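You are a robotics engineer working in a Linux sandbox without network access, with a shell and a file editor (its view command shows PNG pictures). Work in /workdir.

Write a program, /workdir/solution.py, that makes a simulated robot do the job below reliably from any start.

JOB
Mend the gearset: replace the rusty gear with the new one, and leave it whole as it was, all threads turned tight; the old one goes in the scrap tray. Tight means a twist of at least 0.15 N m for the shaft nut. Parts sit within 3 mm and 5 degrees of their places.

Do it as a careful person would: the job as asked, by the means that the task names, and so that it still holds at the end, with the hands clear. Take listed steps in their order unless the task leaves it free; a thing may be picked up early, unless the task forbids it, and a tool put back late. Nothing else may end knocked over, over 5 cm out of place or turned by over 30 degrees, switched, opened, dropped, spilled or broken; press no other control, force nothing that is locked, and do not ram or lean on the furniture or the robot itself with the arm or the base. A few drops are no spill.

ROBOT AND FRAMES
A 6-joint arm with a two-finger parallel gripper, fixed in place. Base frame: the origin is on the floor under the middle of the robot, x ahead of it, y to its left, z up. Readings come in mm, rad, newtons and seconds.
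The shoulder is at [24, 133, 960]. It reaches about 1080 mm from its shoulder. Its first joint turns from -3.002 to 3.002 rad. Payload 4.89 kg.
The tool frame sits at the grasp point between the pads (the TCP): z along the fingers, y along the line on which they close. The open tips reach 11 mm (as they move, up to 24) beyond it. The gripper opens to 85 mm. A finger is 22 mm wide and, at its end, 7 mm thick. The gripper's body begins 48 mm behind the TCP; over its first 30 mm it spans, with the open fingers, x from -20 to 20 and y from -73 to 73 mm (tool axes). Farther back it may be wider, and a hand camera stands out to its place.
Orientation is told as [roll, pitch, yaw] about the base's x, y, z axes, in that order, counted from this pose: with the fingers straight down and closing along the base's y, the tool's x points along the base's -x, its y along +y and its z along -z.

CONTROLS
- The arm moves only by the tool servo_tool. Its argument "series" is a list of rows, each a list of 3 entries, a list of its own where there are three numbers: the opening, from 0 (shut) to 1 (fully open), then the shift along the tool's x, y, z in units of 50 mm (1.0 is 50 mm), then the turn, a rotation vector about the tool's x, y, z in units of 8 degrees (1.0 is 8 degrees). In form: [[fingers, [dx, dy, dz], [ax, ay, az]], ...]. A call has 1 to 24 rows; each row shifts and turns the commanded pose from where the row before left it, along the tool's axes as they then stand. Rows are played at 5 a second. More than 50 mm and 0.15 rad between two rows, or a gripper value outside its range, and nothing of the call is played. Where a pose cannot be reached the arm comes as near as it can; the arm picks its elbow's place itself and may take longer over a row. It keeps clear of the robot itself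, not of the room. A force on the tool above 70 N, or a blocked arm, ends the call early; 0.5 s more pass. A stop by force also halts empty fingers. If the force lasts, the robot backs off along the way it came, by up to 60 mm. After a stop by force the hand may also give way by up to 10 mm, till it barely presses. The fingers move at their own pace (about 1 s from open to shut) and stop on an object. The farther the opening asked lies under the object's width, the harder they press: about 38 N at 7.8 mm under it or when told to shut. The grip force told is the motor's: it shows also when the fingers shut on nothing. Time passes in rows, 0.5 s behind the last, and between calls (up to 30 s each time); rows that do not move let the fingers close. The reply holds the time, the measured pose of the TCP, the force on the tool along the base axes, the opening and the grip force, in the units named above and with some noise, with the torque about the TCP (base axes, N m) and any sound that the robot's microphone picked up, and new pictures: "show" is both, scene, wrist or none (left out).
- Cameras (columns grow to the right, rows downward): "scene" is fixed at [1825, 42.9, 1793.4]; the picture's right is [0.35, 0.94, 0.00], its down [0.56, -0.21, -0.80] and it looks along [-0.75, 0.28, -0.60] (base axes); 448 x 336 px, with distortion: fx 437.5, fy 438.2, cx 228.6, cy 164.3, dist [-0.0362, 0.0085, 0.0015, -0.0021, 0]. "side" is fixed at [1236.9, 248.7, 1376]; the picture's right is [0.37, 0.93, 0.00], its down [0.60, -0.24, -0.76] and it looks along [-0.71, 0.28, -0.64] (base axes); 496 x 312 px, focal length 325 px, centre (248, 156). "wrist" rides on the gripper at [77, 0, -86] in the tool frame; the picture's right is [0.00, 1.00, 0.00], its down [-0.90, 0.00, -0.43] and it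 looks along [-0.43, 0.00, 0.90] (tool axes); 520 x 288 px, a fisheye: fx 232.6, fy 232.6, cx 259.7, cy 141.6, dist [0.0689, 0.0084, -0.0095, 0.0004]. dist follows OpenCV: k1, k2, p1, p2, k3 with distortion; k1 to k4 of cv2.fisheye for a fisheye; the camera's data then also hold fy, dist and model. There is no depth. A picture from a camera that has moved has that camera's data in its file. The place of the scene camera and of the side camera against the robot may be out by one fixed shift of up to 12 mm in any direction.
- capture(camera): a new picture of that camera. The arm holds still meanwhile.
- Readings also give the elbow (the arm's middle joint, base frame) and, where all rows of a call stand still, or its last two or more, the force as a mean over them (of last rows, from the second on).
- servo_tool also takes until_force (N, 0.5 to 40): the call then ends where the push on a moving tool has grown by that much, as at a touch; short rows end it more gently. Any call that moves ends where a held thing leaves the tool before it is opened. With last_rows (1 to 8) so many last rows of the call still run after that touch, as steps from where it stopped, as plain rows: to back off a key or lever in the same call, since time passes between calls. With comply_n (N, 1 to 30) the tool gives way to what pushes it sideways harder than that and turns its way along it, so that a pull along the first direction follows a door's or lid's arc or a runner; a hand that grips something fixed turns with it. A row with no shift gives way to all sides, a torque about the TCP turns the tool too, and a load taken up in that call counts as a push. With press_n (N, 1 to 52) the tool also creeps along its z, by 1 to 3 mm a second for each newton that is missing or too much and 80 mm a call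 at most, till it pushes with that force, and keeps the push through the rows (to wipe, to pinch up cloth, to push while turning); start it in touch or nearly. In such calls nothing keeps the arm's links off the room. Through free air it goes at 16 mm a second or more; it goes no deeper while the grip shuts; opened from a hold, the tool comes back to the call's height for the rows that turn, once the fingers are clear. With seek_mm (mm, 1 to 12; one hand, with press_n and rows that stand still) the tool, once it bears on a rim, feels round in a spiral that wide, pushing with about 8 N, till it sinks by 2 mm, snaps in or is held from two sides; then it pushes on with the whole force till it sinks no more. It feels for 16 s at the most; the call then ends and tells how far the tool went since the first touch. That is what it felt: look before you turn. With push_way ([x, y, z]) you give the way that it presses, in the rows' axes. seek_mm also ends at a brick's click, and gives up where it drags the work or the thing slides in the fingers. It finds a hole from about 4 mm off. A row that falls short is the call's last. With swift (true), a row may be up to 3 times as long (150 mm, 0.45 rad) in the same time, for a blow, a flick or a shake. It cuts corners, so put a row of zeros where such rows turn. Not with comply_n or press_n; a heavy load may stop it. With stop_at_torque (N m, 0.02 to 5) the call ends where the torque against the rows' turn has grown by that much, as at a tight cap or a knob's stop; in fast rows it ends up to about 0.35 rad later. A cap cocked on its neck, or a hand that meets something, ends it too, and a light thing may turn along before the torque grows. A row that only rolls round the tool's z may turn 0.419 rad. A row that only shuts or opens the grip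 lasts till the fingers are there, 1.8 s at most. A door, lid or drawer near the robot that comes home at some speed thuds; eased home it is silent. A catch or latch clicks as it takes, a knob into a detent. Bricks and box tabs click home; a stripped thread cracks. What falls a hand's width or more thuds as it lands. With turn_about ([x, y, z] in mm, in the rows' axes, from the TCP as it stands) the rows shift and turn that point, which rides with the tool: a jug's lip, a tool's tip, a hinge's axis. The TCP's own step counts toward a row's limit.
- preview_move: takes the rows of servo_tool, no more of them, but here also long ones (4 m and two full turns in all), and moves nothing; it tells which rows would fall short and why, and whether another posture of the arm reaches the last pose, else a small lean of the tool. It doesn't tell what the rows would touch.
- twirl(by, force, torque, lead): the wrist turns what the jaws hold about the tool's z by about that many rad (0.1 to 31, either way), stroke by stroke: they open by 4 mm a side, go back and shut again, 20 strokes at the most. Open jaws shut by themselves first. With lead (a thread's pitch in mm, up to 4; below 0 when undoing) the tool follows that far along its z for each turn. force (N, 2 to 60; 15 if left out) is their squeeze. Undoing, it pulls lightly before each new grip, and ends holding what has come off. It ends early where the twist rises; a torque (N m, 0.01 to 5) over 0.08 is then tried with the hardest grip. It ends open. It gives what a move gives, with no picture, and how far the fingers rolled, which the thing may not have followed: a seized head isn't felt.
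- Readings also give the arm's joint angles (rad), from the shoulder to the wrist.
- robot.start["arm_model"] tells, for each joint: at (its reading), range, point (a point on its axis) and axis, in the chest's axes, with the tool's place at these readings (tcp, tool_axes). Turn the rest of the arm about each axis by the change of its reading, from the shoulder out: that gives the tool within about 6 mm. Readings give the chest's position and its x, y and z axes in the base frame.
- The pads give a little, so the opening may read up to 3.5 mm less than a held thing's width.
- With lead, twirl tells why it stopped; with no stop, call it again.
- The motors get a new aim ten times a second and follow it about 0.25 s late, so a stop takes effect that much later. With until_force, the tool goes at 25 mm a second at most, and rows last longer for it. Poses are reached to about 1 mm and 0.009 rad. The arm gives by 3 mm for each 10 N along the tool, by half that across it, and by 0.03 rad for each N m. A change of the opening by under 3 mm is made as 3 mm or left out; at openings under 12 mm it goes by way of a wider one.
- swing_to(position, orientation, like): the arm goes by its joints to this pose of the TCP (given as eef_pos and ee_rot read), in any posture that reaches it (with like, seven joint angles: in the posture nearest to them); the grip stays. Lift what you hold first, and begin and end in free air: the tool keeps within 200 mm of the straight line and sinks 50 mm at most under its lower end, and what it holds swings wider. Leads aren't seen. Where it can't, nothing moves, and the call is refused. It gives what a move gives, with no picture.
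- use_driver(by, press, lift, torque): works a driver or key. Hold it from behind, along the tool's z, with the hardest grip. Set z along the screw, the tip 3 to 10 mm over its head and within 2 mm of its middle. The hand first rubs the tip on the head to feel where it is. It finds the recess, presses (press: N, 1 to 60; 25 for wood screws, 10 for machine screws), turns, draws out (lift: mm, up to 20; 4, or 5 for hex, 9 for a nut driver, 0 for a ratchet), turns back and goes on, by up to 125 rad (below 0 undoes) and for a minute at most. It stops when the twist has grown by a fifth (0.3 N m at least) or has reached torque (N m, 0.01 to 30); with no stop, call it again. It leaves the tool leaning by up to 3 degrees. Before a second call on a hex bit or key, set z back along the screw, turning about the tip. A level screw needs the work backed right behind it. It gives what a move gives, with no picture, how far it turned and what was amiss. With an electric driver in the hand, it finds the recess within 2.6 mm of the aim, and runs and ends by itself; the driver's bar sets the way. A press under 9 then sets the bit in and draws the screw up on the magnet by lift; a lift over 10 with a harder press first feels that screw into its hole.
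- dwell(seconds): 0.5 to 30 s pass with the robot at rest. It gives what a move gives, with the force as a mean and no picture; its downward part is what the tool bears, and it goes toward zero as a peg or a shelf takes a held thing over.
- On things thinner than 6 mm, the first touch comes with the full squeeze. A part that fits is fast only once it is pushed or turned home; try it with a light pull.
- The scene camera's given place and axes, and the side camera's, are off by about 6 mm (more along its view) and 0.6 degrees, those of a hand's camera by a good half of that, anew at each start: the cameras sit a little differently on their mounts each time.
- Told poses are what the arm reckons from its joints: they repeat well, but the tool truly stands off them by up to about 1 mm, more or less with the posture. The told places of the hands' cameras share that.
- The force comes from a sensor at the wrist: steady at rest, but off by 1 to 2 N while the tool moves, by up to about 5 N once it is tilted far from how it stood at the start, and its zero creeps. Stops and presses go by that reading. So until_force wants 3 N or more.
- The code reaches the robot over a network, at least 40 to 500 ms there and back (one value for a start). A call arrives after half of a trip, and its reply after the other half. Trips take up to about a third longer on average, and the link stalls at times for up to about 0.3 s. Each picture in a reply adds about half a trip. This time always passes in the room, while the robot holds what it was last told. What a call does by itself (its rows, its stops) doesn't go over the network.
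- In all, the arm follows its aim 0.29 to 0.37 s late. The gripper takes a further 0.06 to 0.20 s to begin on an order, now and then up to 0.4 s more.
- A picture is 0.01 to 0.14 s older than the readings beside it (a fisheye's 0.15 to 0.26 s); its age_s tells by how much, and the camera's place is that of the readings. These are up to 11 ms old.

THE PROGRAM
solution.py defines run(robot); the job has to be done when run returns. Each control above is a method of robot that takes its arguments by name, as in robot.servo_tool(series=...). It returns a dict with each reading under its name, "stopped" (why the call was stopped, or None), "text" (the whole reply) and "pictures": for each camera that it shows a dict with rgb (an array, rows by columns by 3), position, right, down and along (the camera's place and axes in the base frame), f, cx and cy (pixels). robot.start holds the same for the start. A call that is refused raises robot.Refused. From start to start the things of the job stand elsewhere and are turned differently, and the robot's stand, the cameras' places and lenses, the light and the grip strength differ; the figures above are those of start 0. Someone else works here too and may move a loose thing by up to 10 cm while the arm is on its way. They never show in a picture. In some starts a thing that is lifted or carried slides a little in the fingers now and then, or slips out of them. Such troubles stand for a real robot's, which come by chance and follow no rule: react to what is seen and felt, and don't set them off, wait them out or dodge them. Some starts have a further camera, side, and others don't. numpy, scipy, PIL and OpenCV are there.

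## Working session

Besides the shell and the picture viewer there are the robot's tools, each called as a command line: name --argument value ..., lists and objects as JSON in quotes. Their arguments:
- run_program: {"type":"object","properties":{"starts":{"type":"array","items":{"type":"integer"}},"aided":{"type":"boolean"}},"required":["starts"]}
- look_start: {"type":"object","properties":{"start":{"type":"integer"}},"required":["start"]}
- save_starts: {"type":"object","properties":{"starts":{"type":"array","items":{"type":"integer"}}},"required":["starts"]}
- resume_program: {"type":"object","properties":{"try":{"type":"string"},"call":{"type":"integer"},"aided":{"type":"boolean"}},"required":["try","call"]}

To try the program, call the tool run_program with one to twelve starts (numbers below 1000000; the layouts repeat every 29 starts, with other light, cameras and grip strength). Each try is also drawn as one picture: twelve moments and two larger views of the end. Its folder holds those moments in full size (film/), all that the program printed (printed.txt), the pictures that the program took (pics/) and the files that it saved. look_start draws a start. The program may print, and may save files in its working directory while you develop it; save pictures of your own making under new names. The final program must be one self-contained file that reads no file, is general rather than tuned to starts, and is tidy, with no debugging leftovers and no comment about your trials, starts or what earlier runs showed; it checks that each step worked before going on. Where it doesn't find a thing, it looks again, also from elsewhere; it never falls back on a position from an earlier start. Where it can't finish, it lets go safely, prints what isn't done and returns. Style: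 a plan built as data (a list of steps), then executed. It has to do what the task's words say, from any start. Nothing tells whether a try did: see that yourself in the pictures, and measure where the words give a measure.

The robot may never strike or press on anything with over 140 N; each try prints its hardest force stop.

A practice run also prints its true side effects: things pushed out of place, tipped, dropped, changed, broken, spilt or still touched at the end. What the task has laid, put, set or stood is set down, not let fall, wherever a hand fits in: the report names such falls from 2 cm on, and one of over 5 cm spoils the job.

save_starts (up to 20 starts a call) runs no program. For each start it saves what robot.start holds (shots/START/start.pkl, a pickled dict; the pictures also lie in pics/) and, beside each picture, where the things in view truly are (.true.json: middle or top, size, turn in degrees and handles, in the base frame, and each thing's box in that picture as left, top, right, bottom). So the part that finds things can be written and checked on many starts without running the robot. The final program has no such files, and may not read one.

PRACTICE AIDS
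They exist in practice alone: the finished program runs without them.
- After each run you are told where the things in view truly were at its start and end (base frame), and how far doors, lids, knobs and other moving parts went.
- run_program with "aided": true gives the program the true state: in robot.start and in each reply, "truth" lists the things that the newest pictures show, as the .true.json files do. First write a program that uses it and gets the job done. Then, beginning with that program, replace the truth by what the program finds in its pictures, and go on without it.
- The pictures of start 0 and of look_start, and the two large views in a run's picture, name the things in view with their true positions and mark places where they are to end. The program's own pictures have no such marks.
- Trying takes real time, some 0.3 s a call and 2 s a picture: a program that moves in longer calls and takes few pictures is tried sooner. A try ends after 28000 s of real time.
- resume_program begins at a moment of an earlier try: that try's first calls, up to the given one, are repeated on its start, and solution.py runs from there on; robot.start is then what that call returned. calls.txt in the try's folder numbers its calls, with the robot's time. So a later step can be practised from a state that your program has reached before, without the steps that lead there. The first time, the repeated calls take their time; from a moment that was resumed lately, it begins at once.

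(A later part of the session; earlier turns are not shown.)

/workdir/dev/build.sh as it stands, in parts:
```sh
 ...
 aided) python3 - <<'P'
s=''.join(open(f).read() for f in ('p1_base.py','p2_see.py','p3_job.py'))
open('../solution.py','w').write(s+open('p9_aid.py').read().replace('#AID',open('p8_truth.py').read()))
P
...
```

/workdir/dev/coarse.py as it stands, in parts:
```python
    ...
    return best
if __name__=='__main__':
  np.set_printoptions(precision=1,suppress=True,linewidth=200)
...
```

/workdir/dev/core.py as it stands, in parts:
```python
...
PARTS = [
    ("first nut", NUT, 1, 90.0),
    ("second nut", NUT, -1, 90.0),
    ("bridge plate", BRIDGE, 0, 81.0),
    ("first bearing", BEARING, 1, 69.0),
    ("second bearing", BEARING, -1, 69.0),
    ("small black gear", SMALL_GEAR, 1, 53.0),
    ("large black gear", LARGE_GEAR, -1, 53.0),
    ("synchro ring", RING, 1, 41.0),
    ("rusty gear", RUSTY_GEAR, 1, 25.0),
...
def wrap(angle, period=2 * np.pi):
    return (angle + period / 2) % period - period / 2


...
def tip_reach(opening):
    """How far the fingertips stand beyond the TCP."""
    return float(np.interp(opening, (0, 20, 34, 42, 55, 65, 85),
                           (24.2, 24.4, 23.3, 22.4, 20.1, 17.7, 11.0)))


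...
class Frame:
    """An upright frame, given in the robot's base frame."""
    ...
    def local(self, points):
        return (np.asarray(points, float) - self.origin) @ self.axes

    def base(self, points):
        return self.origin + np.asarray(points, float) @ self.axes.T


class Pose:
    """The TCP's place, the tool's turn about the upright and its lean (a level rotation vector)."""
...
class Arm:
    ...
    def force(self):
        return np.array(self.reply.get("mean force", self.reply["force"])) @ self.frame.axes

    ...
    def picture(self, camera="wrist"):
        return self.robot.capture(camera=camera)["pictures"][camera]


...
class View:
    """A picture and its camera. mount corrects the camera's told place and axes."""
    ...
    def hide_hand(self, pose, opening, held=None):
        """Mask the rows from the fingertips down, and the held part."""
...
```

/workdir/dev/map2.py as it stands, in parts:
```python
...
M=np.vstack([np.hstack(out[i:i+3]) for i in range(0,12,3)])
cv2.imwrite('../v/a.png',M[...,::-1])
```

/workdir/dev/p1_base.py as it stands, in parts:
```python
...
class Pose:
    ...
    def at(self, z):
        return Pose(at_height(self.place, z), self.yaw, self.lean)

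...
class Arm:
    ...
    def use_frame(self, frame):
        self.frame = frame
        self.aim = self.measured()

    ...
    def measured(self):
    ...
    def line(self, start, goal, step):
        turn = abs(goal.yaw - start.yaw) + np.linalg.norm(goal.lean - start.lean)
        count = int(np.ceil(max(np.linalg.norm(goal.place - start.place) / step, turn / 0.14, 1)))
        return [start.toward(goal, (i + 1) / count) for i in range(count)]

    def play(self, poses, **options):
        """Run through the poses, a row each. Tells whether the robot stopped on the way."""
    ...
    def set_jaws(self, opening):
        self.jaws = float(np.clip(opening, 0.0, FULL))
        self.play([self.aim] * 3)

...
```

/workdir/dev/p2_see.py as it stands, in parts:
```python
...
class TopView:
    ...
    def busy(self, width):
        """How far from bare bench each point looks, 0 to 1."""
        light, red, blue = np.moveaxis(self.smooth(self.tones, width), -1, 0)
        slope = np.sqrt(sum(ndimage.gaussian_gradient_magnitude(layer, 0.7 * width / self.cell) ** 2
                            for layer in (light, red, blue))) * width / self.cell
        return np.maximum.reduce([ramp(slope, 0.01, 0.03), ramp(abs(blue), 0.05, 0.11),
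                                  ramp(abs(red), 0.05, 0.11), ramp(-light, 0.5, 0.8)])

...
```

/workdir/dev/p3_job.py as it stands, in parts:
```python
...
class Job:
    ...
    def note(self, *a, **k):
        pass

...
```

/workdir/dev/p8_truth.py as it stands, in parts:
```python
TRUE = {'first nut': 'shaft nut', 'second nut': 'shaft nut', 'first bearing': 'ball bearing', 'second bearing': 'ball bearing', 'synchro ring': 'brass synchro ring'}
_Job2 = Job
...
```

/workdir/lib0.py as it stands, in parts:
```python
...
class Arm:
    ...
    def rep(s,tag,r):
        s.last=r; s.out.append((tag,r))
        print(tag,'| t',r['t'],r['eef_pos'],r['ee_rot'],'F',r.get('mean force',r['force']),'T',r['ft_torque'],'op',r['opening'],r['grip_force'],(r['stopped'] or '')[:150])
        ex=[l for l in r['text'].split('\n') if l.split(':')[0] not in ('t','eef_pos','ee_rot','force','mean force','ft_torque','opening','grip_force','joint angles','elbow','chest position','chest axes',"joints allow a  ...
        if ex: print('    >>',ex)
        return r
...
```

```bash
cd /workdir/dev && cat > lg.py <<'E'
import pickle,sys,glob,numpy as np,cv2
from core import *
TRUE = {'first nut': 'shaft nut', 'second nut': 'shaft nut', 'first bearing': 'ball bearing', 'second bearing': 'ball bearing', 'synchro ring': 'brass synchro ring'}
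np.set_printoptions(precision=1,suppress=True,linewidth=220)
class Log:
    def __init__(s,run):
        s.dir=glob.glob(f'/workdir/runs/*{run}')[-1] if '/' not in run else run
        s.L=pickle.load(open(s.dir+'/log.pkl','rb'))
        s.calls={e[1]:e for e in s.L if e[0]=='call'}
        c=[e for e in s.L if e[0]=='note' and e[2]=='calib']
        s.F=Frame(*c[-1][3]['frame']) if c else Frame(); s.mount=c[-1][3]['mount'] if c else np.zeros(6); s.calib=c[-1][3] if c else None
        s.looks={e[1]:e[3] for e in s.L if e[0]=='note' and e[2]=='look'}
    def notes(s,tag): return [e for e in s.L if e[0]=='note' and e[2]==tag]
    def pic(s,n,cam='wrist'):
        p=dict(s.calls[n][4]['pictures'][cam]); p['rgb']=cv2.imdecode(p['rgb'],1); return p
    def pose(s,n):
        p=s.looks[n]['pose']; return Pose(p['place'],p['yaw'],p['lean'])
    def view(s,n):
        v=View(s.pic(n),s.F,s.mount); l=s.looks[n]
        v.hide_hand(s.pose(n),l['opening'],l['held'] and {p[0]:p[1] for p in PARTS}[l['held']]); return v
    def true(s,n,name):
        return [(s.F.local(t['centre']),wrap(np.radians(t['yaw'])-s.F.yaw),t['tilt']) for t in s.calls[n][4].get('truth',[]) if t['name']==TRUE.get(name,name)]
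    def show(s,a,b,name=None):
        for e in s.L:
            if not a<=e[1]<=b: continue
            if e[0]=='note':
                if e[2]!='look': print('   #',e[2],{k:(round(v,2) if isinstance(v,float) else v) for k,v in e[3].items()})
                continue
            _,n,f,k,r=e
            if f=='capture': print(n,'capture',[(p,round(np.degrees(y)),t) for p,y,t in s.true(n,name)] if name else ''); continue
            o={x:y for x,y in k.items() if x not in('series','show')}
            heard=[l for l in r['text'].split('\n') if l.startswith('heard')]
            print(n,f[:5],len(k.get('series',[])),o or '','t%.0f'%r['t'],s.F.local(r['eef_pos']),np.round(np.degrees(np.array(r['ee_rot'])-[0,0,s.F.yaw]),1),'F',np.array(r.get('mean force',r['force']))@s.F.axes,'op',r['opening'],r['grip_force'],(r['stopped'] or '')[:70],*heard,
               *([(p,round(np.degrees(y)),t) for p,y,t in s.true(n,name)] if name else []))
    def montage(s,ns,out='../v/a.png',cols=4,scale=.9,crop=None):
        ims=[]
        for n in ns:
            im=s.pic(n)['rgb'][...,::-1]
            if crop: im=im[crop[1]:crop[3],crop[0]:crop[2]]
            im=cv2.resize(np.ascontiguousarray(im),None,fx=scale,fy=scale,interpolation=cv2.INTER_CUBIC); cv2.putText(im,str(n),(3,14),0,.5,(0,255,255)); ims.append(im)
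        tile(ims,out,cols)
def tile(ims,out,cols):
    h=max(i.shape[0] for i in ims);w=max(i.shape[1] for i in ims)
    M=np.zeros((h*((len(ims)+cols-1)//cols),w*cols,3),np.uint8)
    for i,im in enumerate(ims): M[i//cols*h:i//cols*h+im.shape[0],i%cols*w:i%cols*w+im.shape[1]]=im
    cv2.imwrite(out,M)
if __name__=='__main__':
    g=Log(sys.argv[1])
    if len(sys.argv)==2:
        for e in g.L:
            if e[0]=='note' and e[2] not in('look','check','locate','search'): print(e[1],'t%.0f'%e[4],e[2],{k:(round(float(v),2) if isinstance(v,float) else v) for k,v in e[3].items()})
    else: g.show(int(sys.argv[2]),int(sys.argv[3]),sys.argv[4] if len(sys.argv)>4 else None)
E
python3 lg.py 011_start42 0 78 'second nut' | cut -c1-230 | sed -n '18,200p' | grep -v capture; python3 lg.py 011_start43 | cut -c1-200
```

```text
16 servo 15  t26 [  2.7 -31.7 151.8] [  0.2   0.1 -90.2] F [-0.2  0.1  0.1] op 85.3 0.1  (array([-24.3,   0.9,  96.8]), 0, 0) (array([25.7,  0.9, 96.8]), 0, 0)
18 servo 15  t31 [-24.7   0.  146.4] [ 0.2  0.2 -0.2] F [-0.1  0.1  0.2] op 0.0 31.4  (array([-24.3,   0.9,  96.8]), 0, 0) (array([25.7,  0.9, 96.8]), 0, 0)
19 servo 24 {'until_force': 4.0} t35 [-24.6  -0.1 127.2] [ 0.2  0.2 -0.2] F [-0.1  0.5  0.4] op 0.0 31.6 stopped in row 16: the force on the tool changed by as much as was ask (array([-24.3,   0.9,  96.8]), 0, 0) (array([25.7,  0.
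20 servo 3  t36 [-24.6  -0.1 127.2] [ 0.2  0.2 -0.2] F [0.  0.7 0.5] op 0.0 31.2  (array([-24.3,   0.9,  96.8]), 0, 0) (array([25.7,  0.9, 96.8]), 0, 0)
21 servo 3  t38 [-24.9  -0.3 145.8] [ 0.2  0.1 -0.2] F [-0.1  0.1 -0.4] op 0.0 31.6  (array([-24.3,   0.9,  96.8]), 0, 0) (array([25.7,  0.9, 96.8]), 0, 0)
22 servo 4  t39 [-24.9  -0.2 145.4] [ 0.2  0.1 -0. ] F [-0.1  0.3 -0.1] op 0.0 31.4  (array([-24.3,   0.9,  96.8]), 0, 0) (array([25.7,  0.9, 96.8]), 0, 0)
23 servo 3  t42 [-24.9  -0.2 145.5] [ 0.2  0.1 -0. ] F [-0.1  0.3 -0.1] op 85.3 0.1  (array([-24.3,   0.9,  96.8]), 0, 0) (array([25.7,  0.9, 96.8]), 0, 0)
   # calib {'frame': (array([439.3, 489.1, 719.2]), np.float64(0.0006475562840258884)), 'mount': array([ 3.5, -1.3,  0.9, -0. , -0. , -0. ]), 'scatter': np.float64(0.16), 'share': np.float64(0.82), 'redness': [np.float64(0.3990040
24 servo 2  t44 [-24.9  -0.2 146.5] [ 0.2  0.1 -0. ] F [-0.2  0.9  0. ] op 85.3 0.1  (array([-24.3,   0.9,  96.8]), 0, 0) (array([25.7,  0.9, 96.8]), 0, 0)
25 servo 15  t48 [  0.3 -92.5 320.4] [ 0.2  0.  89.9] F [ 0.1  0.6 -0.2] op 85.3 0.0  (array([-24.3,   0.9,  96.8]), 0, 0) (array([25.7,  0.9, 96.8]), 0, 0)
27 servo 7  t50 [ -0.1  47.5 319.6] [-0.2  0.2 90.3] F [-0.5  0.4 -0.1] op 85.3 0.1  (array([-24.3,   0.9,  96.8]), 0, 0) (array([25.7,  0.9, 96.8]), 0, 0)
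29 servo 10  t53 [-250.7  -93.2  320.9] [ 0.1 -0.2 89.7] F [ 0.1  0.4 -0.3] op 85.3 0.0  (array([-24.3,   0.9,  96.8]), 0, 0) (array([25.7,  0.9, 96.8]), 0, 0)
31 servo 7  t56 [-250.3   68.   318.9] [ 0.2  0.2 90.1] F [-0.2  0.4 -0.2] op 85.3 0.0  (array([-24.3,   0.9,  96.8]), 0, 0) (array([25.7,  0.9, 96.8]), 0, 0)
33 servo 15  t60 [249.9 -93.7 322.5] [-0.1  0.  89.7] F [-0.4  0.4 -0.2] op 85.3 0.0  (array([-24.3,   0.9,  96.8]), 0, 0) (array([25.7,  0.9, 96.8]), 0, 0)
35 servo 7  t63 [249.6  47.5 320.1] [-0.3 -0.1 90.3] F [ 0.   0.5 -0.3] op 85.3 0.0  (array([-24.3,   0.9,  96.8]), 0, 0) (array([25.7,  0.9, 96.8]), 0, 0)
   # step {'action': 'take_off', 'name': 'first nut'}
37 servo 10  t66 [ -0.2 -93.2 320.6] [ 0.1  0.  89.7] F [ 0.1  0.5 -0.2] op 85.3 0.1  (array([-24.3,   0.9,  96.8]), 0, 0) (array([25.7,  0.9, 96.8]), 0, 0)
39 servo 14  t70 [-25.5  -0.7 146.4] [-0.3  0.   0.4] F [ 0.1  0.3 -0.1] op 35.6 0.1  (array([-24.3,   0.9,  96.8]), 0, 0) (array([25.7,  0.9, 96.8]), 0, 0)
40 servo 4  t72 [-24.9  -0.2 146.1] [0.  0.2 0.1] F [-0.   0.4 -0.4] op 35.6 0.0  (array([-24.3,   0.9,  96.8]), 0, 0) (array([25.7,  0.9, 96.8]), 0, 0)
41 servo 8 {'until_force': 5.0} t74 [-24.9  -0.3 117.9] [0.  0.2 0.1] F [-0.1  0.7 -0.2] op 35.6 0.0  (array([-24.3,   0.9,  96.8]), 0, 0) (array([25.7,  0.9, 96.8]), 0, 0)
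42 twirl 0 {'force': 30, 'by': -31, 'lead': -1.5} t142 [-24.5   1.  121.5] [   0.5   -0.5 -170.3] F [-0.1  0.3  0.1] op 29.6 0.0  (array([-24.3,   0.9, 100.8]), -172, 0) (array([25.7,  0.9, 96.8]), 0, 0)
43 twirl 0 {'force': 30, 'by': -31, 'lead': -1.5} t205 [-24.4   1.1 125.3] [   0.5   -0.1 -170.1] F [-0.1  0.  -0.6] op 29.1 0.1  (array([-24.3,   0.9, 103.8]), -173, 0) (array([25.7,  0.9, 96.8]), 0, 0)
44 twirl 0 {'force': 30, 'by': -31, 'lead': -1.5} t251 [-25.4   1.  132.4] [   0.     0.2 -170.2] F [-0.5  0.  -0.7] op 19.5 39.0 it has come off its thread and is still held (array([-24.3,   0.9, 110.8]), 7, 0) (array([25.7,  0.9
45 servo 5  t252 [-25.3   0.8 146.2] [   0.     0.2 -170.2] F [-0.3 -0.4 -1. ] op 19.5 38.3  (array([-24.3,   0.9, 124.8]), 7, 0) (array([25.7,  0.9, 96.8]), 0, 0)
46 servo 2  t254 [-25.3   0.8 146. ] [   0.     0.2 -170.2] F [-0.3 -0.4 -1. ] op 19.5 39.2  (array([-24.3,   1.9, 124.8]), 7, 0) (array([25.7,  0.9, 96.8]), 0, 0)
   # check {'what': 'lifted', 'name': 'first nut'}
48 servo 24  t260 [   0.3 -161.9  150.7] [-0.1 -0.2  1.7] F [-0.6 -0.2 -0.3] op 19.5 39.3  (array([   0.6, -162.1,  128.8]), 178, 1) (array([25.7,  0.9, 96.8]), 0, 0)
49 servo 3  t261 [   0.4 -161.8  146.6] [-0.1 -0.2  0.2] F [-0.4  0.1  0.1] op 19.5 39.2  (array([   0.6, -161.1,  124.8]), 177, 1) (array([25.7,  0.9, 96.8]), 0, 0)
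50 servo 2  t262 [   0.4 -161.8  146.6] [-0.1 -0.2  0.2] F [-0.6  0.1  0.2] op 19.5 38.4  (array([   0.6, -161.1,  124.8]), 177, 1) (array([25.7,  0.9, 96.8]), 0, 0)
   # check {'what': 'over spot', 'name': 'first nut'}
52 servo 6 {'until_force': 5.0} t268 [  -0.1 -162.3   42.5] [ 0.  -0.2  0.2] F [-0.2 -0.5  0.2] op 19.5 38.6  (array([   0.6, -162.1,   20.8]), 177, 1) (array([25.7,  0.9, 96.8]), 0, 0)
53 servo 12 {'until_force': 4.0} t270 [  -0.  -162.1   28.7] [ 0.  -0.2  0.2] F [-0.3  0.1  0.4] op 19.5 39.2 stopped in row 10: the force on the tool changed by as much as was ask (array([   0.6, -162.1,    7.8]), 177, 1) (array(
54 servo 2  t272 [  -0.  -162.1   28.7] [-0.1 -0.2  0.2] F [-0.4 -0.1  0.2] op 19.5 38.7  (array([   0.6, -162.1,    7.8]), 177, 1) (array([25.7,  0.9, 96.8]), 0, 0)
   # check {'what': 'down', 'name': 'first nut'}
56 servo 3  t274 [  -0.  -162.1   28.7] [-0.1 -0.2  0.2] F [-0.4 -0.1  0.2] op 29.1 0.0  (array([   0.6, -162.1,    6.8]), 177, 0) (array([25.7,  0.9, 96.8]), 0, 0)
57 servo 8  t276 [  -0.2 -162.1  145.7] [ 0.  -0.2  0.2] F [-0.4  0.  -0.3] op 29.1 0.1  (array([   0.6, -162.1,    6.8]), 177, 0) (array([25.7,  0.9, 96.8]), 0, 0)
58 servo 5  t278 [  62.4 -162.1  145.4] [ 0.2  0.4 -0.3] F [-0.6 -0.   0. ] op 85.3 0.1  (array([   0.6, -162.1,    6.8]), 177, 0) (array([25.7,  0.9, 96.8]), 0, 0)
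   # locate {'name': 'first nut'}
   # step {'action': 'take_off', 'name': 'second nut'}
60 servo 2  t280 [  62.4 -162.1  146.6] [ 0.2  0.4 -0.3] F [-0.  -0.2 -0.1] op 85.3 0.0  (array([   0.6, -162.1,    6.8]), 177, 0) (array([25.7,  0.9, 96.8]), 0, 0)
61 servo 15  t284 [ -0.4 -93.1 319.7] [ 0.1  0.2 90. ] F [-0.2 -0.4  0. ] op 85.3 0.0  (array([   0.6, -162.1,    6.8]), 177, 0) (array([25.7,  0.9, 96.8]), 0, 0)
63 servo 15  t288 [ 25.8  -0.1 146.4] [ 0.1 -0.3 -0. ] F [-0.3 -0.2  0.1] op 35.6 0.1  (array([   0.6, -162.1,    6.8]), 177, 0) (array([25.7,  0.9, 96.8]), 0, 0)
64 servo 4  t290 [ 25.8   0.1 146.2] [-0.2  0.1  0.1] F [-0.2 -0.2 -0. ] op 35.6 0.0  (array([   0.6, -162.1,    6.8]), 177, 0) (array([25.7,  0.9, 96.8]), 0, 0)
65 servo 4  t291 [ 24.3   0.4 146.3] [ 0.1 -0.3 -0. ] F [ 0.1 -0.1 -0.1] op 35.6 0.0  (array([   0.6, -162.1,    6.8]), 177, 0) (array([25.7,  0.9, 96.8]), 0, 0)
66 servo 4  t293 [ 24.9  -0.4 145.5] [-0.2  0.1  0. ] F [-0.3 -0.3  0. ] op 35.6 0.1  (array([   0.6, -162.1,    6.8]), 177, 0) (array([25.7,  0.9, 96.8]), 0, 0)
67 servo 7 {'until_force': 5.0} t295 [ 24.7  -0.4 118.4] [-0.2  0.1  0. ] F [-0.2 -0.4  0.3] op 35.6 0.0  (array([   0.6, -162.1,    6.8]), 177, 0) (array([25.7,  0.9, 96.8]), 0, 0)
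68 twirl 0 {'force': 30, 'by': -31, 'lead': -1.5} t363 [ 24.9   0.9 122.4] [   0.8   -0.2 -169.6] F [ 0.  -0.6  0.1] op 29.6 0.0  (array([   0.6, -162.1,    6.8]), 177, 0) (array([ 25.7,   0.9, 100.8]), -170, 0)
69 twirl 0 {'force': 30, 'by': -31, 'lead': -1.5} t426 [ 24.8   0.9 126.2] [   0.3    0.1 -169.7] F [-0.8 -0.1 -0.5] op 29.6 0.0  (array([   0.6, -162.1,    6.8]), 177, 0) (array([ 25.7,   0.9, 103.8]), -171, 0)
70 twirl 0 {'force': 30, 'by': -31, 'lead': -1.5} t472 [ 24.4   1.  133.9] [  -0.3    0.3 -169.7] F [-0.8 -0.5 -0.5] op 19.5 38.9 it has come off its thread and is still held (array([   0.6, -162.1,    6.8]), 177, 0) (array([ 25.7
71 servo 5  t474 [ 24.5   1.2 145.9] [  -0.3    0.3 -169.7] F [-0.5  0.1 -0.6] op 19.5 38.6  (array([   0.6, -162.1,    6.8]), 177, 0) (array([ 25.7,   1.9, 122.8]), 8, 0)
72 servo 2  t476 [ 24.5   1.2 145.8] [  -0.3    0.3 -169.7] F [-0.5 -0.  -0.6] op 19.5 39.1  (array([   0.6, -162.1,    6.8]), 177, 0) (array([ 25.7,   1.9, 122.8]), 8, 0)
   # check {'what': 'lifted', 'name': 'second nut'}
74 servo 24  t482 [  50.2 -115.9  151. ] [0.1 0.  2.1] F [-0.7  0.2 -0.4] op 10.9 0.0 stopped in row 24: the held thing left the tool; the commanded pose is heard: thud (array([   0.6, -162.1,    6.8]), 177, 0) (array([ 19.6, -86.
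   # trouble {'text': 'the second nut left the fingers', 'name': 'second nut'}
75 servo 6  t484 [ 85.9   2.  146.4] [0.1 0.1 0.6] F [-0.8 -0.1  0. ] op 85.3 0.1  (array([   0.6, -162.1,    6.8]), 177, 0) (array([ 19.6, -86.1,  10.8]), 94, 90)
   # locate {'name': 'second nut'}
77 servo 5  t486 [ 80.7 -86.4 146. ] [-0.1 -0.3 -0. ] F [-0.7  0.4  0.1] op 85.3 0.0  (array([   0.6, -162.1,    6.8]), 177, 0) (array([ 19.6, -86.1,  10.8]), 94, 90)
   # locate {'name': 'second nut'}
0 t0 step {'action': 'survey', 'name': None}
22 t36 calib {'frame': (array([798.9,  35.5, 720.4]), np.float64(-0.7868768503626843)), 'mount': array([ 1. ,  1.5, -2. ,  0. ,  0. , -0. ]), 'scatter': 0.2, 'share': 0.85, 'redness': [np.float64(0.41
35 t54 step {'action': 'take_off', 'name': 'first nut'}
60 t274 step {'action': 'take_off', 'name': 'second nut'}
85 t496 step {'action': 'take_off', 'name': 'bridge plate'}
115 t540 step {'action': 'take_off', 'name': 'first bearing'}
132 t564 trouble {'text': 'the first bearing left the fingers', 'name': 'first bearing'}
147 t582 trouble {'text': 'the first bearing left the fingers', 'name': 'first bearing'}
178 t624 step {'action': 'take_off', 'name': 'second bearing'}
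209 t670 step {'action': 'take_off', 'name': 'small black gear'}
238 t714 step {'action': 'take_off', 'name': 'large black gear'}
267 t760 step {'action': 'take_off', 'name': 'synchro ring'}
298 t809 step {'action': 'scrap', 'name': 'rusty gear'}
300 t812 traylook {}
319 t839 traylook {}
330 t864 step {'action': 'put_on', 'name': 'new gear'}
362 t912 short {'name': 'new gear', 'short': 0.36}
366 t917 step {'action': 'put_on', 'name': 'synchro ring'}
398 t964 short {'name': 'synchro ring', 'short': 25.2}
398 t964 trouble {'text': 'the synchro ring stopped 25.2 mm above its seat', 'name': 'synchro ring'}
442 t1033 short {'name': 'synchro ring', 'short': 0.3}
446 t1038 step {'action': 'put_on', 'name': 'large black gear'}
472 t1077 short {'name': 'large black gear', 'short': -0.6}
476 t1083 step {'action': 'put_on', 'name': 'small black gear'}
508 t1131 short {'name': 'small black gear', 'short': -1.02}
512 t1136 step {'action': 'put_on', 'name': 'second bearing'}
543 t1181 short {'name': 'second bearing', 'short': 3.71}
548 t1189 pressed0 {'name': 'second bearing', 'short': 3.7, 'force': array([-0.7, -0.3,  0.1])}
549 t1192 pressed1 {'name': 'second bearing', 'short': -0.1, 'force': array([-9.8, -7.1, 39. ])}
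550 t1194 trouble {'text': 'the arm was stopped while lifting', 'name': 'second bearing'}
580 t1232 short {'name': 'second bearing', 'short': 4.11}
585 t1240 pressed0 {'name': 'second bearing', 'short': 3.7, 'force': array([-0.8,  0.2,  0. ])}
586 t1243 pressed1 {'name': 'second bearing', 'short': -0.2, 'force': array([-8. , -4.6, 38.6])}
587 t1245 trouble {'text': 'the arm was stopped while lifting', 'name': 'second bearing'}
617 t1283 short {'name': 'second bearing', 'short': 4.01}
622 t1291 pressed0 {'name': 'second bearing', 'short': 3.8, 'force': array([-0.3, -0.2,  0.2])}
623 t1295 pressed1 {'name': 'second bearing', 'short': -0.2, 'force': array([-8.6, -5.6, 38.8])}
626 t1299 pressed2 {'name': 'second bearing', 'short': 0.0, 'force': array([-0.3,  0.7,  2. ])}
629 t1302 step {'action': 'put_on', 'name': 'first bearing'}
659 t1345 short {'name': 'first bearing', 'short': 4.01}
664 t1353 pressed0 {'name': 'first bearing', 'short': 4.9, 'force': array([-0.7, -0.1, -0.1])}
665 t1357 pressed1 {'name': 'first bearing', 'short': 0.1, 'force': array([-7.9, -5.5, 38.6])}
668 t1361 pressed2 {'name': 'first bearing', 'short': 0.1, 'force': array([0.2, 0.5, 1.9])}
671 t1364 step {'action': 'put_on', 'name': 'bridge plate'}
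702 t1407 short {'name': 'bridge plate', 'short': -0.24}
706 t1411 step {'action': 'screw_on', 'name': 'second nut'}
737 t1453 short {'name': 'second nut', 'short': 8.91}
738 t1520 twirl {'end': '', 'short': 5.41}
739 t1585 twirl {'end': '', 'short': 2.21}
740 t1622 twirl {'end': 'the twist at the wrist rose to the torque asked for', 'short': 1.11}
744 t1626 step {'action': 'screw_on', 'name': 'first nut'}
773 t1666 short {'name': 'first nut', 'short': 9.41}
774 t1732 twirl {'end': '', 'short': 5.31}
775 t1796 twirl {'end': '', 'short': 2.41}
776 t1833 twirl {'end': 'the twist at the wrist rose to the torque asked for', 'short': 2.01}
780 t1837 step {'action': 'tighten', 'name': 'second nut'}
786 t1860 twirl {'end': 'the twist at the wrist rose to the torque asked for', 'short': 0.21}
790 t1864 step {'action': 'tighten', 'name': 'first nut'}
796 t1886 twirl {'end': 'the twist at the wrist rose to the torque asked for', 'short': 1.01}
800 t1890 step {'action': 'withdraw', 'name': None}
```

```bash
cd /workdir/dev && python3 - <<'E'
from lg import *
g=Log('011_start43')
_t=g.true
def near(n,name):
    c=_t(n,name)
    return c[:1] if 'bearing' in name else c
g.true=near
g.show(119,147,'first bearing'); print(); g.show(378,400,'synchro ring'); print(); g.show(544,552)
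print(g.calls[550][4]['stopped']); print(g.calls[549][4]['text'])
g2=Log('011_start42'); print(g2.calls[74][4]['stopped'])
g2.montage([47,51,55,59,73,76,78],out='../v/a.png',cols=4)
E
```

```text
119 servo 4  t549 [-25.2  -0.2 146.5] [-0.3 -0.1  0.2] F [-0.1 -0.4 -0.5] op 49.2 0.0  (array([-25. ,  -0.3,  74.6]), 0, 0)
120 servo 4  t550 [-24.9   0.6 145.5] [0.1 0.1 0.1] F [-0.4 -0.3 -0.4] op 49.2 0.1  (array([-25. ,  -0.3,  74.6]), 0, 0)
121 servo 4  t552 [-25.    0.1 146. ] [ 0.1  0.1 -0. ] F [-0.1 -0.4 -0.3] op 49.2 0.0  (array([-25. ,  -0.3,  74.6]), 0, 0)
122 servo 2  t553 [-25.    0.1 146. ] [ 0.1  0.1 -0. ] F [-0.1 -0.4 -0.3] op 49.2 0.2  (array([-25. ,  -0.3,  74.6]), 0, 0)
123 capture [(array([-25. ,  -0.3,  74.6]), 0, 0)]
   # check {'what': 'above', 'name': 'first bearing'}
124 servo 2 {'until_force': 5.0} t555 [-24.5  -0.1 115. ] [ 0.1  0.1 -0. ] F [-0.6 -0.4 -0.1] op 49.2 0.1  (array([-25. ,  -0.3,  74.6]), 0, 0)
125 servo 2  t556 [-24.3  -0.1 114.6] [ 0.1  0.1 -0. ] F [-0.6 -0.3  0.1] op 49.2 0.0  (array([-25. ,  -0.3,  74.6]), 0, 0)
126 capture [(array([-25. ,  -0.3,  74.6]), 0, 0)]
   # check {'what': 'near', 'name': 'first bearing'}
127 servo 5 {'until_force': 5.0} t558 [-24.4  -0.4  95. ] [ 0.1  0.1 -0. ] F [-0.3 -0.   0.1] op 49.2 0.1  (array([-25. ,  -0.3,  74.6]), 0, 0)
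128 servo 2  t559 [-24.4  -0.4  94.9] [ 0.1  0.1 -0. ] F [-0.4 -0.3  0. ] op 49.2 0.0  (array([-25. ,  -0.3,  74.6]), 0, 0)
129 servo 3  t561 [-24.3  -0.3  95. ] [ 0.2  0.1 -0. ] F [-0.5 -0.1  0.2] op 34.8 31.6  (array([-25. ,  -0.3,  74.6]), 0, 0)
130 servo 2  t562 [-24.3  -0.3  95. ] [ 0.2  0.  -0. ] F [-0.6  0.   0.4] op 34.8 31.4  (array([-25. ,  -0.3,  74.6]), 0, 0)
131 capture [(array([-25. ,  -0.3,  74.6]), 0, 0)]
   # check {'what': 'gripped', 'name': 'first bearing'}
132 servo 6  t564 [-24.3  -0.4 146.2] [ 0.2  0.  -0. ] F [-0.4 -0.1 -0.1] op 26.0 0.1 stopped in row 6: the held thing left the tool; the commanded pose is  (array([-25. ,  -0.3,  74.6]), 0, 0)
   # trouble {'text': 'the first bearing left the fingers', 'name': 'first bearing'}
133 servo 5  t566 [ 37.2  -0.1 146.3] [-0.2 -0.2 -0. ] F [-0.3 -0.1  0. ] op 84.8 0.0  (array([-25. ,  -0.3,  74.6]), 0, 0)
134 capture [(array([-25. ,  -0.3,  74.6]), 0, 0)]
   # locate {'name': 'first bearing'}
135 servo 5  t568 [-25.3   0.4 146.2] [ 0.1  0.1 -0.2] F [-0.4 -0.1 -0.3] op 48.8 0.1  (array([-25. ,  -0.3,  74.6]), 0, 0)
136 servo 4  t570 [-24.8   0.1 145.4] [0.1 0.1 0.1] F [-0.3 -0.5 -0.2] op 48.8 0.0  (array([-25. ,  -0.3,  74.6]), 0, 0)
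137 servo 2  t571 [-24.8  -0.  145.4] [0.1 0.1 0.1] F [-0.4 -0.6 -0.2] op 48.8 0.1  (array([-25. ,  -0.3,  74.6]), 0, 0)
138 capture [(array([-25. ,  -0.3,  74.6]), 0, 0)]
   # check {'what': 'above', 'name': 'first bearing'}
139 servo 2 {'until_force': 5.0} t573 [-25.    0.1 115.1] [0.1 0.1 0.1] F [-0.1 -0.3  0.1] op 48.8 0.0  (array([-25. ,  -0.3,  74.6]), 0, 0)
140 servo 2  t574 [-25.  -0. 115.] [0.1 0.1 0.1] F [-0.1 -0.3  0.1] op 48.8 0.1  (array([-25. ,  -0.3,  74.6]), 0, 0)
141 capture [(array([-25. ,  -0.3,  74.6]), 0, 0)]
   # check {'what': 'near', 'name': 'first bearing'}
142 servo 5 {'until_force': 5.0} t576 [-24.8   0.1  94.8] [0.1 0.1 0.1] F [-0.8 -0.4  0. ] op 48.8 0.1  (array([-25. ,  -0.3,  74.6]), 0, 0)
143 servo 2  t577 [-24.8   0.1  94.8] [0.1 0.1 0.1] F [-0.8 -0.4  0.1] op 48.8 0.1  (array([-25. ,  -0.3,  74.6]), 0, 0)
144 servo 3  t579 [-24.8  -0.2  94.9] [0.  0.1 0.1] F [-0.8 -1.4  0.3] op 34.8 32.3  (array([-25. ,  -0.3,  74.6]), 0, 0)
145 servo 2  t580 [-24.8  -0.2  94.9] [0.  0.1 0.1] F [-0.7 -2.   0.4] op 34.8 32.3  (array([-25. ,  -0.3,  74.6]), 0, 0)
146 capture [(array([-25. ,  -0.3,  74.6]), 0, 0)]
   # check {'what': 'gripped', 'name': 'first bearing'}
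147 servo 6  t582 [-24.8  -0.4 145.5] [0.1 0.  0.1] F [-0.5 -0.2 -0.4] op 26.0 0.0 stopped in row 6: the held thing left the tool; the commanded pose is  (array([-25. ,  -0.3,  75.6]), 0, 2)
   # trouble {'text': 'the first bearing left the fingers', 'name': 'first bearing'}

378 capture [(array([-244.9,  -45.2,    5.6]), 0, 0)]
   # check {'what': 'near', 'name': 'synchro ring'}
379 servo 6 {'until_force': 5.0} t937 [-244.1  -44.7   25.4] [ 0.   0.1 -0. ] F [ 0.4 -0.4 -0.2] op 56.4 0.0  (array([-244.9,  -45.2,    5.6]), 0, 0)
380 servo 2  t938 [-244.2  -44.7   25.4] [ 0.   0.1 -0. ] F [ 0.1 -0.4 -0.3] op 56.4 0.1  (array([-244.9,  -45.2,    5.6]), 0, 0)
381 servo 3  t940 [-244.2  -44.7   25.5] [ 0.   0.1 -0. ] F [ 0.1 -0.4 -0.2] op 42.0 38.6  (array([-245.6,  -44.5,    5.6]), 0, 0)
382 servo 2  t941 [-244.2  -44.7   25.5] [ 0.   0.1 -0. ] F [ 0.1 -0.3 -0.3] op 42.0 38.8  (array([-245.6,  -44.5,    5.6]), 0, 0)
383 capture [(array([-245.6,  -44.5,    5.6]), 0, 0)]
   # check {'what': 'gripped', 'name': 'synchro ring'}
384 servo 10  t944 [-244.7  -45.5  145.7] [ 0.   0.1 -0. ] F [-0.2 -0.2 -1.5] op 42.0 39.1  (array([-245.6,  -45.9,  126.6]), 0, 0)
385 servo 2  t945 [-244.7  -45.4  146.5] [ 0.   0.1 -0. ] F [-0.1 -0.2 -1.4] op 42.0 39.3  (array([-245.6,  -45.9,  126.6]), 0, 0)
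386 capture [(array([-245.6,  -45.9,  126.6]), 0, 0)]
   # check {'what': 'lifted', 'name': 'synchro ring'}
387 servo 12  t948 [-24.1   0.9 147.4] [-0.1 -0.4 -0. ] F [-0.4 -1.  -1.3] op 42.0 39.5  (array([-25.7,   0.4, 127.6]), 0, 0)
388 servo 4  t950 [-26.   -0.4 145.3] [ 0.2  0.  -0. ] F [-0.1 -0.5 -1. ] op 42.0 39.3  (array([-27.9,  -0.3, 125.6]), 0, 0)
389 servo 4  t951 [-24.7   0.1 146.7] [-0.1  0.1  0.2] F [ 0.  -0.2 -1.4] op 42.0 39.0  (array([-25.7,   0.4, 126.6]), 0, 0)
390 servo 4  t953 [-24.8  -0.1 145.6] [-0.1  0.1 -0.1] F [-0.2 -0.4 -1.2] op 42.0 39.2  (array([-25.7,   0.4, 125.6]), 0, 0)
391 servo 2  t954 [-24.8  -0.1 145.7] [-0.1  0.1 -0.1] F [-0.3 -0.4 -1.2] op 42.0 39.0  (array([-25.7,   0.4, 125.6]), 0, 0)
392 capture [(array([-25.7,   0.4, 125.6]), 0, 0)]
   # check {'what': 'over shaft', 'name': 'synchro ring'}
393 servo 2 {'until_force': 8.0} t956 [-24.8   0.1 131.4] [-0.1  0.1 -0.1] F [ 0.3  0.  -1.2] op 42.0 39.7  (array([-26.4,  -0.3, 111.6]), 0, 0)
394 servo 14 {'until_force': 8.0} t959 [-25.2   0.5 104.7] [-0.1  0.1 -0.1] F [-0.2 -0.4 -0.9] op 42.0 39.3  (array([-27.2,   0.4,  84.6]), 0, 0)
395 servo 15 {'until_force': 8.0} t961 [-23.6  -0.1  90.9] [-0.1 -0.4 -0.1] F [ 3.2 -0.6 -2.8] op 42.0 39.2 stopped in row 7: the force on the tool changed by as much as was aske (array([-25. ,  -0.3,  70.6]), 0, 2)
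396 servo 3  t962 [-23.6  -0.1  91.1] [ 0.1 -0.1 -0.2] F [ 5.  -1.6 -2.9] op 42.0 39.3  (array([-25. ,  -0.3,  71.6]), 0, 2)
397 servo 2  t964 [-23.6  -0.1  91.1] [ 0.1 -0.1 -0.2] F [ 5.7 -1.9 -2.9] op 42.0 39.3  (array([-25. ,  -0.3,  71.6]), 0, 2)
398 capture [(array([-25. ,  -0.3,  71.6]), 0, 2)]
   # check {'what': 'slid', 'name': 'synchro ring'}
   # short {'name': 'synchro ring', 'short': np.float64(25.2)}
   # trouble {'text': 'the synchro ring stopped 25.2 mm above its seat', 'name': 'synchro ring'}
399 servo 7  t966 [-25.4   0.3 146.7] [ 0.2  0.1 -0.1] F [-0.2 -0.6 -1.3] op 42.0 38.6  (array([-27.2,   0.4, 126.6]), 0, 1)
400 servo 16  t970 [-344.   -53.9  147.1] [ 0.1 -0.1  0.2] F [-0.1 -0.1 -1.2] op 42.0 38.9  (array([-345.3,  -53.8,  127.6]), 0, 1)

544 servo 3  t1183 [24.9  0.1 98.5] [ 0.   0.1 -0. ] F [-0.3 -0.4  0.1] op 44.8 0.0 
545 servo 2  t1184 [ 24.8  -0.1 115.3] [ 0.   0.1 -0. ] F [-0.4 -0.1 -0.5] op 44.8 0.1 
546 servo 3  t1186 [ 24.9  -0.1 115.3] [ 0.   0.1 -0. ] F [-0.4 -0.1 -0.6] op 20.8 0.0 
547 servo 9 {'until_force': 4.0} t1188 [ 24.6   0.1 109.1] [ 0.   0.1 -0. ] F [-0.6 -0.3  0.4] op 20.8 0.0 stopped in row 8: the force on the tool changed by as much as was aske
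548 servo 3  t1189 [ 24.5  -0.  109.1] [ 0.   0.1 -0. ] F [-0.7 -0.3  0.1] op 20.8 0.0 
   # pressed0 {'name': 'second bearing', 'short': np.float64(3.7), 'force': array([-0.7, -0.3,  0.1])}
549 servo 14 {'press_n': 48.0} t1192 [ 24.7   0.4 105.3] [ 0.2 -0.2 -0. ] F [-9.8 -7.1 39. ] op 20.0 11.1 
   # pressed1 {'name': 'second bearing', 'short': np.float64(-0.1), 'force': array([-9.8, -7.1, 39. ])}
550 servo 3  t1194 [ 25.1   2.5 105.6] [ 0.3  0.1 -0. ] F [-2.2  0.2  2.7] op 20.4 0.0 stopped in row 3: the held thing left the tool; the commanded pose is 
   # trouble {'text': 'the arm was stopped while lifting', 'name': 'second bearing'}
551 servo 6  t1196 [ 25.3   2.  144.9] [ 0.3 -0.1 -0. ] F [-0.6 -0.8 -0.4] op 20.4 0.0 
552 servo 4  t1197 [ 25.3  -0.8 145. ] [ 0.4 -0.2 -0.1] F [-0.6 -0.3 -0.1] op 49.6 0.2 
stopped in row 3: the held thing left the tool; the commanded pose is now the measured one
t: 1192.4
eef_pos: [816.6, 18.3, 825.7]
ee_rot: [0.003, -0.003, -0.787]
force: [-14.9, 2.2, 48.8]
mean force: [-12.01, 1.93, 39.03]
ft_torque: [-0.01, 0.36, 0.02]
opening: 20.0
grip_force: 11.1
joint angles: [-0.154, 0.794, 0.0, 1.286, 2.084, 1.571, 0.634]
elbow: [361.0, -40.1, 1258.1]
joints allow a turn about the tool's z of: [2.269, -3.665]
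chest position: [-1.4, -0.0, 960.0]
chest axes: [[1.0, 0.0, 0.0016], [0.0, 1.0, 0.0], [-0.0016, 0.0, 1.0]]
stopped in row 24: the held thing left the tool; the commanded pose is now the measured one
```

View /workdir/v/a.png

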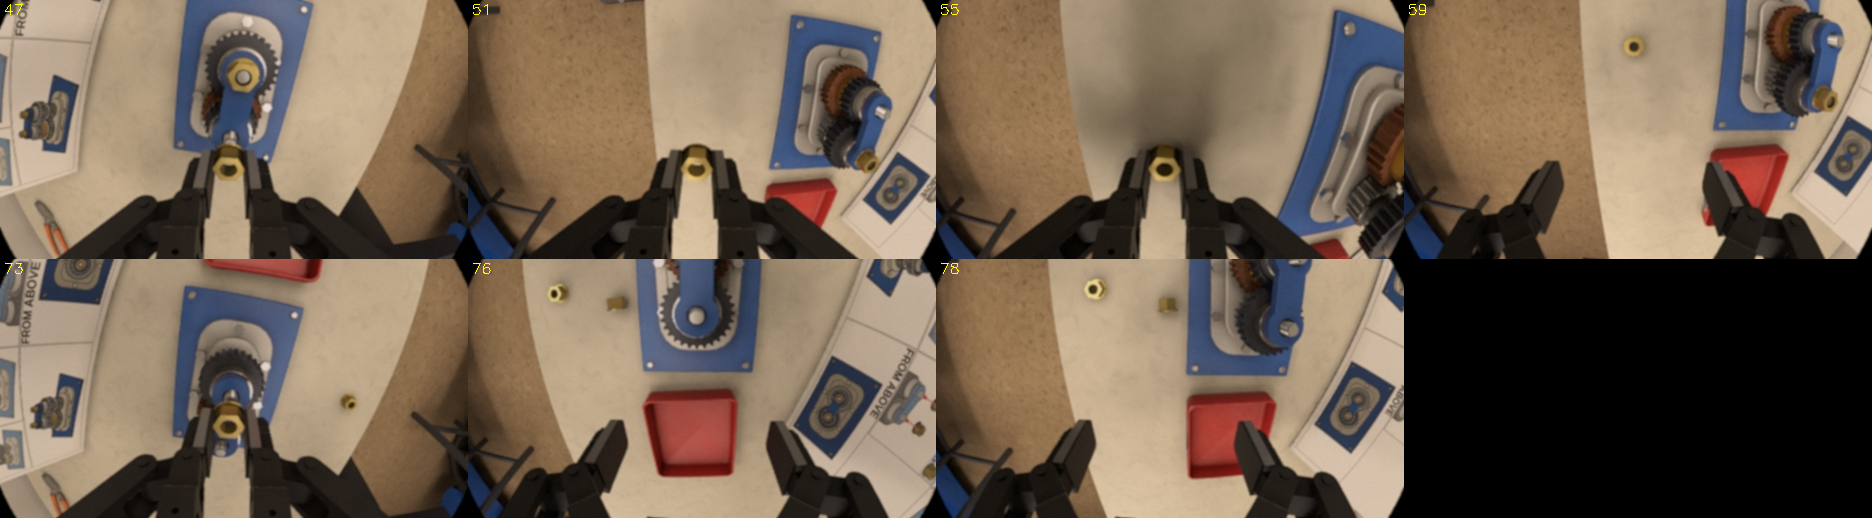

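```bash
cd /workdir/dev && head -5 ../runs/011_start43/calls.txt; sed -n '125,134p' ../runs/011_start43/calls.txt | cut -c1-150; tail -3 ../runs/011_start42/calls.txt| cut -c1-150
cat > exp.py <<'E'
import sys
from lg import *
def make(run,body):
    g=Log(run)
    s=''.join(open(f).read() for f in ('p1_base.py','p2_see.py','p3_job.py'))+open('p9_aid.py').read().replace('#AID',open('p8_truth.py').read() if '#TRUTH' in body else '')
    s+=f'''
def _run(robot):
    robot.start.setdefault('arm_model',{{'point':[[60,0,0]]}})
    job=Job(robot); arm=job.arm; arm.shoulder=np.array([60,0,960.]); arm.use_frame(Frame({g.F.origin.tolist()},{float(g.F.yaw)})); job.mount=np.array({g.mount.tolist()}); job.rusty_side=-1
    job.note("calib", frame=(arm.frame.origin, arm.frame.yaw), mount=job.mount)
    job.bench.busy[:]=False; P=job.parts
    np.set_printoptions(precision=1,suppress=True)
    def st(tag,name=None):
        print(tag,arm.measured().place,'F',arm.force,'op',arm.opening,arm.reply['grip_force'],(arm.reply['stopped'] or '')[:40],*[(arm.frame.local(t['centre']),t['yaw'],t['tilt']) for t in robot.truth if t['name']==name])
'''+''.join('    '+l+'\n' for l in body.split('\n'))
    open('../solution.py','w').write(s); compile(s,'s','exec')
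if __name__=='__main__': make(sys.argv[1],sys.stdin.read())
E
python3 exp.py 011_start43 <<'E'
st('start','ball bearing')
for j in (26,22,15,0):
    arm.set_jaws(j); arm.play([arm.aim]*3); st('jaws %d'%j)
for i in range(14):
    arm.play(arm.line(arm.aim,arm.aim.at(arm.aim.place[2]+1.5),1.5)+[arm.aim.at(arm.aim.place[2]+1.5)]*3); st('pull','ball bearing')
E
```

```text
1 1.4 s servo_tool
2 4.9 s servo_tool
3 4.9 s capture
4 5.3 s capture
5 7.5 s servo_tool
125 556.4 s servo_tool
126 556.5 s capture
127 558.2 s servo_tool
128 559.4 s servo_tool
129 561.3 s servo_tool
130 562.5 s servo_tool
131 562.5 s capture
132 564.4 s servo_tool
133 566.1 s servo_tool
134 566.2 s capture
76 483.8 s capture
77 485.8 s servo_tool
78 486.1 s capture
```

resume_program --try "011_start43" --call 130 --aided true

```text
start 43: the program ran to its end; ended at 595 s after 22 calls; force stops 0; side effects: none; picture: runs/012_start43/film.png
truly, at the start (base frame, mm): small silver gear middle [817.0, 18.0, 753.0], turned -45.0 degrees; new gear middle [667.0, 104.0, 728.0], turned -113.0 degrees; brass synchro ring middle [781.0, 53.0, 767.0], turned -45.0 degrees; large black gear middle [817.0, 18.0, 781.0], turned -45.0 degrees; small black gear middle [781.0, 53.0, 781.0], turned -45.0 degrees; ball bearing middle [781.0, 53.0, 795.0], turned -45.0 degrees; ball bearing middle [817.0, 18.0, 795.0], turned -45.0 degrees; bridge plate middle [799.0, 35.0, 805.0], turned -45.0 degrees; shaft nut middle [781.0, 53.0, 816.0], turned -45.0 degrees; shaft nut middle [817.0, 18.0, 816.0], turned -45.0 degrees; rusty gear middle [781.0, 53.0, 753.0], turned -45.0 degrees; scrap top [927.0, -118.0, 724.0], turned -41.0 degrees; gearset leaflet middle [898.0, 219.0, 853.0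], turned -39.0 degrees
truly, at the end (base frame, mm): small silver gear middle [817.0, 18.0, 753.0], turned -45.0 degrees; new gear middle [667.0, 104.0, 728.0], turned -113.0 degrees; brass synchro ring middle [781.0, 53.0, 767.0], turned -45.0 degrees; large black gear middle [817.0, 18.0, 781.0], turned -45.0 degrees; small black gear middle [781.0, 53.0, 781.0], turned -45.0 degrees; ball bearing middle [781.0, 53.0, 795.0], turned -45.0 degrees; ball bearing middle [817.0, 17.0, 795.0], turned -45.0 degrees; bridge plate middle [632.0, 1.0, 725.0], turned -45.0 degrees; shaft nut middle [683.0, -81.0, 726.0], turned 129.0 degrees; shaft nut middle [751.0, -82.0, 726.0], turned 133.0 degrees; rusty gear middle [781.0, 53.0, 753.0], turned -45.0 degrees; scrap top [927.0, -118.0, 724.0], turned -41.0 degrees; gearset leaflet middle [898.0, 219.0, 853.0], turned -39.0 degrees; scrap tray middle [927.0, -118.0, 735.0], turned -41.0 degrees
start [-24.1  -0.2  94.9] F [-0.6  0.   0.4] op 34.8 31.8  (array([-25. ,  -0.3,  74.6]), -45.0, 0) (array([25.9, -0.2, 74.6]), -45.0, 0)
jaws 26 [-24.1  -0.2  94.9] F [-0.6 -0.   0.4] op 34.8 31.7 
jaws 22 [-24.1  -0.2  94.9] F [-0.6 -0.   0.4] op 34.8 32.0 
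jaws 15 [-24.1  -0.2  94.9] F [-0.6 -0.   0.4] op 34.8 31.6 
jaws 0 [-24.1  -0.2  94.9] F [-0.6  0.   0.4] op 34.8 31.5 
pull [-24.1  -0.2  94.9] F [-0.4 -0.1 -2.1] op 34.8 31.9  (array([-25. ,  -0.3,  74.6]), -45.0, 0) (array([25.9, -0.2, 74.6]), -45.0, 0)
pull [-24.1  -0.2  94.9] F [-0.2 -0.2 -7.6] op 34.8 32.1  (array([-25. ,  -0.3,  74.6]), -45.0, 0) (array([25.9, -0.2, 74.6]), -45.0, 0)
pull [-24.1  -0.2  94.9] F [ -0.6  -0.6 -11.1] op 34.8 32.1  (array([-25. ,  -0.3,  74.6]), -45.0, 0) (array([25.9, -0.2, 74.6]), -45.0, 0)
pull [-24.1  -0.2  95. ] F [ -0.5  -0.7 -16.7] op 34.8 31.9  (array([-25. ,  -0.3,  74.6]), -45.0, 0) (array([25.9, -0.2, 74.6]), -45.0, 0)
pull [-24.5  -0.1  96. ] F [ -0.8  -1.3 -17.9] op 34.8 31.8  (array([-25. ,  -0.3,  74.6]), -45.0, 0) (array([25.9, -0.2, 74.6]), -45.0, 0)
pull [-24.3   0.1  97.7] F [ -1.   -1.4 -18.2] op 34.8 32.0  (array([-25. ,  -0.3,  74.6]), -45.0, 0) (array([25.9, -0.2, 74.6]), -45.0, 0)
pull [-24.1  -0.2  99.9] F [ -1.1  -1.5 -17.9] op 34.8 39.2  (array([-25. ,  -0.3,  74.6]), -45.0, 0) (array([25.9, -0.2, 74.6]), -45.0, 0)
pull [-24.1  -0.2  99.9] F [ -0.8  -1.3 -20.8] op 34.8 39.3  (array([-25. ,  -0.3,  74.6]), -45.0, 0) (array([25.9, -0.2, 74.6]), -45.0, 0)
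pull [-24.1  -0.1 101. ] F [ -0.9  -1.5 -21.6] op 34.8 39.0  (array([-25. ,  -0.3,  74.6]), -45.0, 0) (array([25.9, -0.2, 74.6]), -45.0, 0)
pull [-24.4   0.3 111.4] F [-0.8 -1.5 -4.9] op 12.0 1.0 stopped in row 4: the held thing left th (array([-25. ,  -0.3,  74.6]), -45.0, 0) (array([25.9, -0.2, 74.6]), -45.0, 0)
pull [-24.5  -0.1 111.3] F [ 0.5 -0.6 -3. ] op 9.6 40.1  (array([-25. ,  -0.3,  74.6]), -45.0, 0) (array([25.9, -0.2, 74.6]), -45.0, 0)
pull [-24.5  -0.1 111.3] F [ 0.6 -0.5 -8.3] op 9.6 40.4  (array([-25. ,  -0.3,  74.6]), -45.0, 0) (array([25.9, -0.2, 74.6]), -45.0, 0)
pull [-24.5  -0.1 111.3] F [  0.2  -0.9 -12. ] op 9.6 39.6  (array([-25. ,  -0.3,  74.6]), -45.0, 0) (array([25.9, -0.2, 74.6]), -45.0, 0)
pull [-24.5  -0.1 111.3] F [  0.1  -0.9 -17.5] op 9.6 39.0  (array([-25. ,  -0.3,  74.6]), -45.0, 0) (array([25.9, -0.2, 74.6]), -45.0, 0)
```

```bash
cd /workdir/dev && python3 exp.py 011_start43 <<'E'
arm.set_jaws(20)
z0=arm.aim.place[2]; base=arm.aim
def hold(p,n=3,**k): arm.play(arm.line(arm.aim,p,1.5)+[p]*n,**k)
def regrip(z=z0,w=35):
    arm.set_jaws(w+12); arm.aim=arm.measured(); hold(base.at(z)); arm.set_jaws(w-12)
def tq(): print('    T',arm.reply['ft_torque'],np.degrees(arm.reply['ee_rot']))
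print('--- twist')
hold(base.at(z0+4.5)); st('pre','ball bearing')
for a in (.1,.3,-.3,.3,0):
    hold(Pose(base.at(z0+4.5).place,a)); st('tw %g'%a,'ball bearing'); tq()
print('--- rock about x')
regrip(); hold(base.at(z0+4.5)); st('pre')
def rock(l,dz=4.5):
    c=base.place+[0,0,dz-20]; p=Pose(c,0,l); hold(Pose(c-20*p.axes[:,2],0,l))
for a in (.03,-.03,.06,-.06,0):
    rock((a,0)); st('rx %g'%a,'ball bearing'); tq()
print('--- rock about y')
regrip(); hold(base.at(z0+4.5)); st('pre')
for a in (.03,-.03,.06,-.06,0):
    rock((0,a)); st('ry %g'%a,'ball bearing'); tq()
print('--- gear')
zg=53+2.5+tip_reach(43)
arm.set_jaws(57); regrip(zg,43); st('grip')
for i in range(1,11):
    hold(base.at(zg+1.5*i)); st('pull','small black gear')
    if arm.reply['stopped']: break
E
```

```text
(no output)
```

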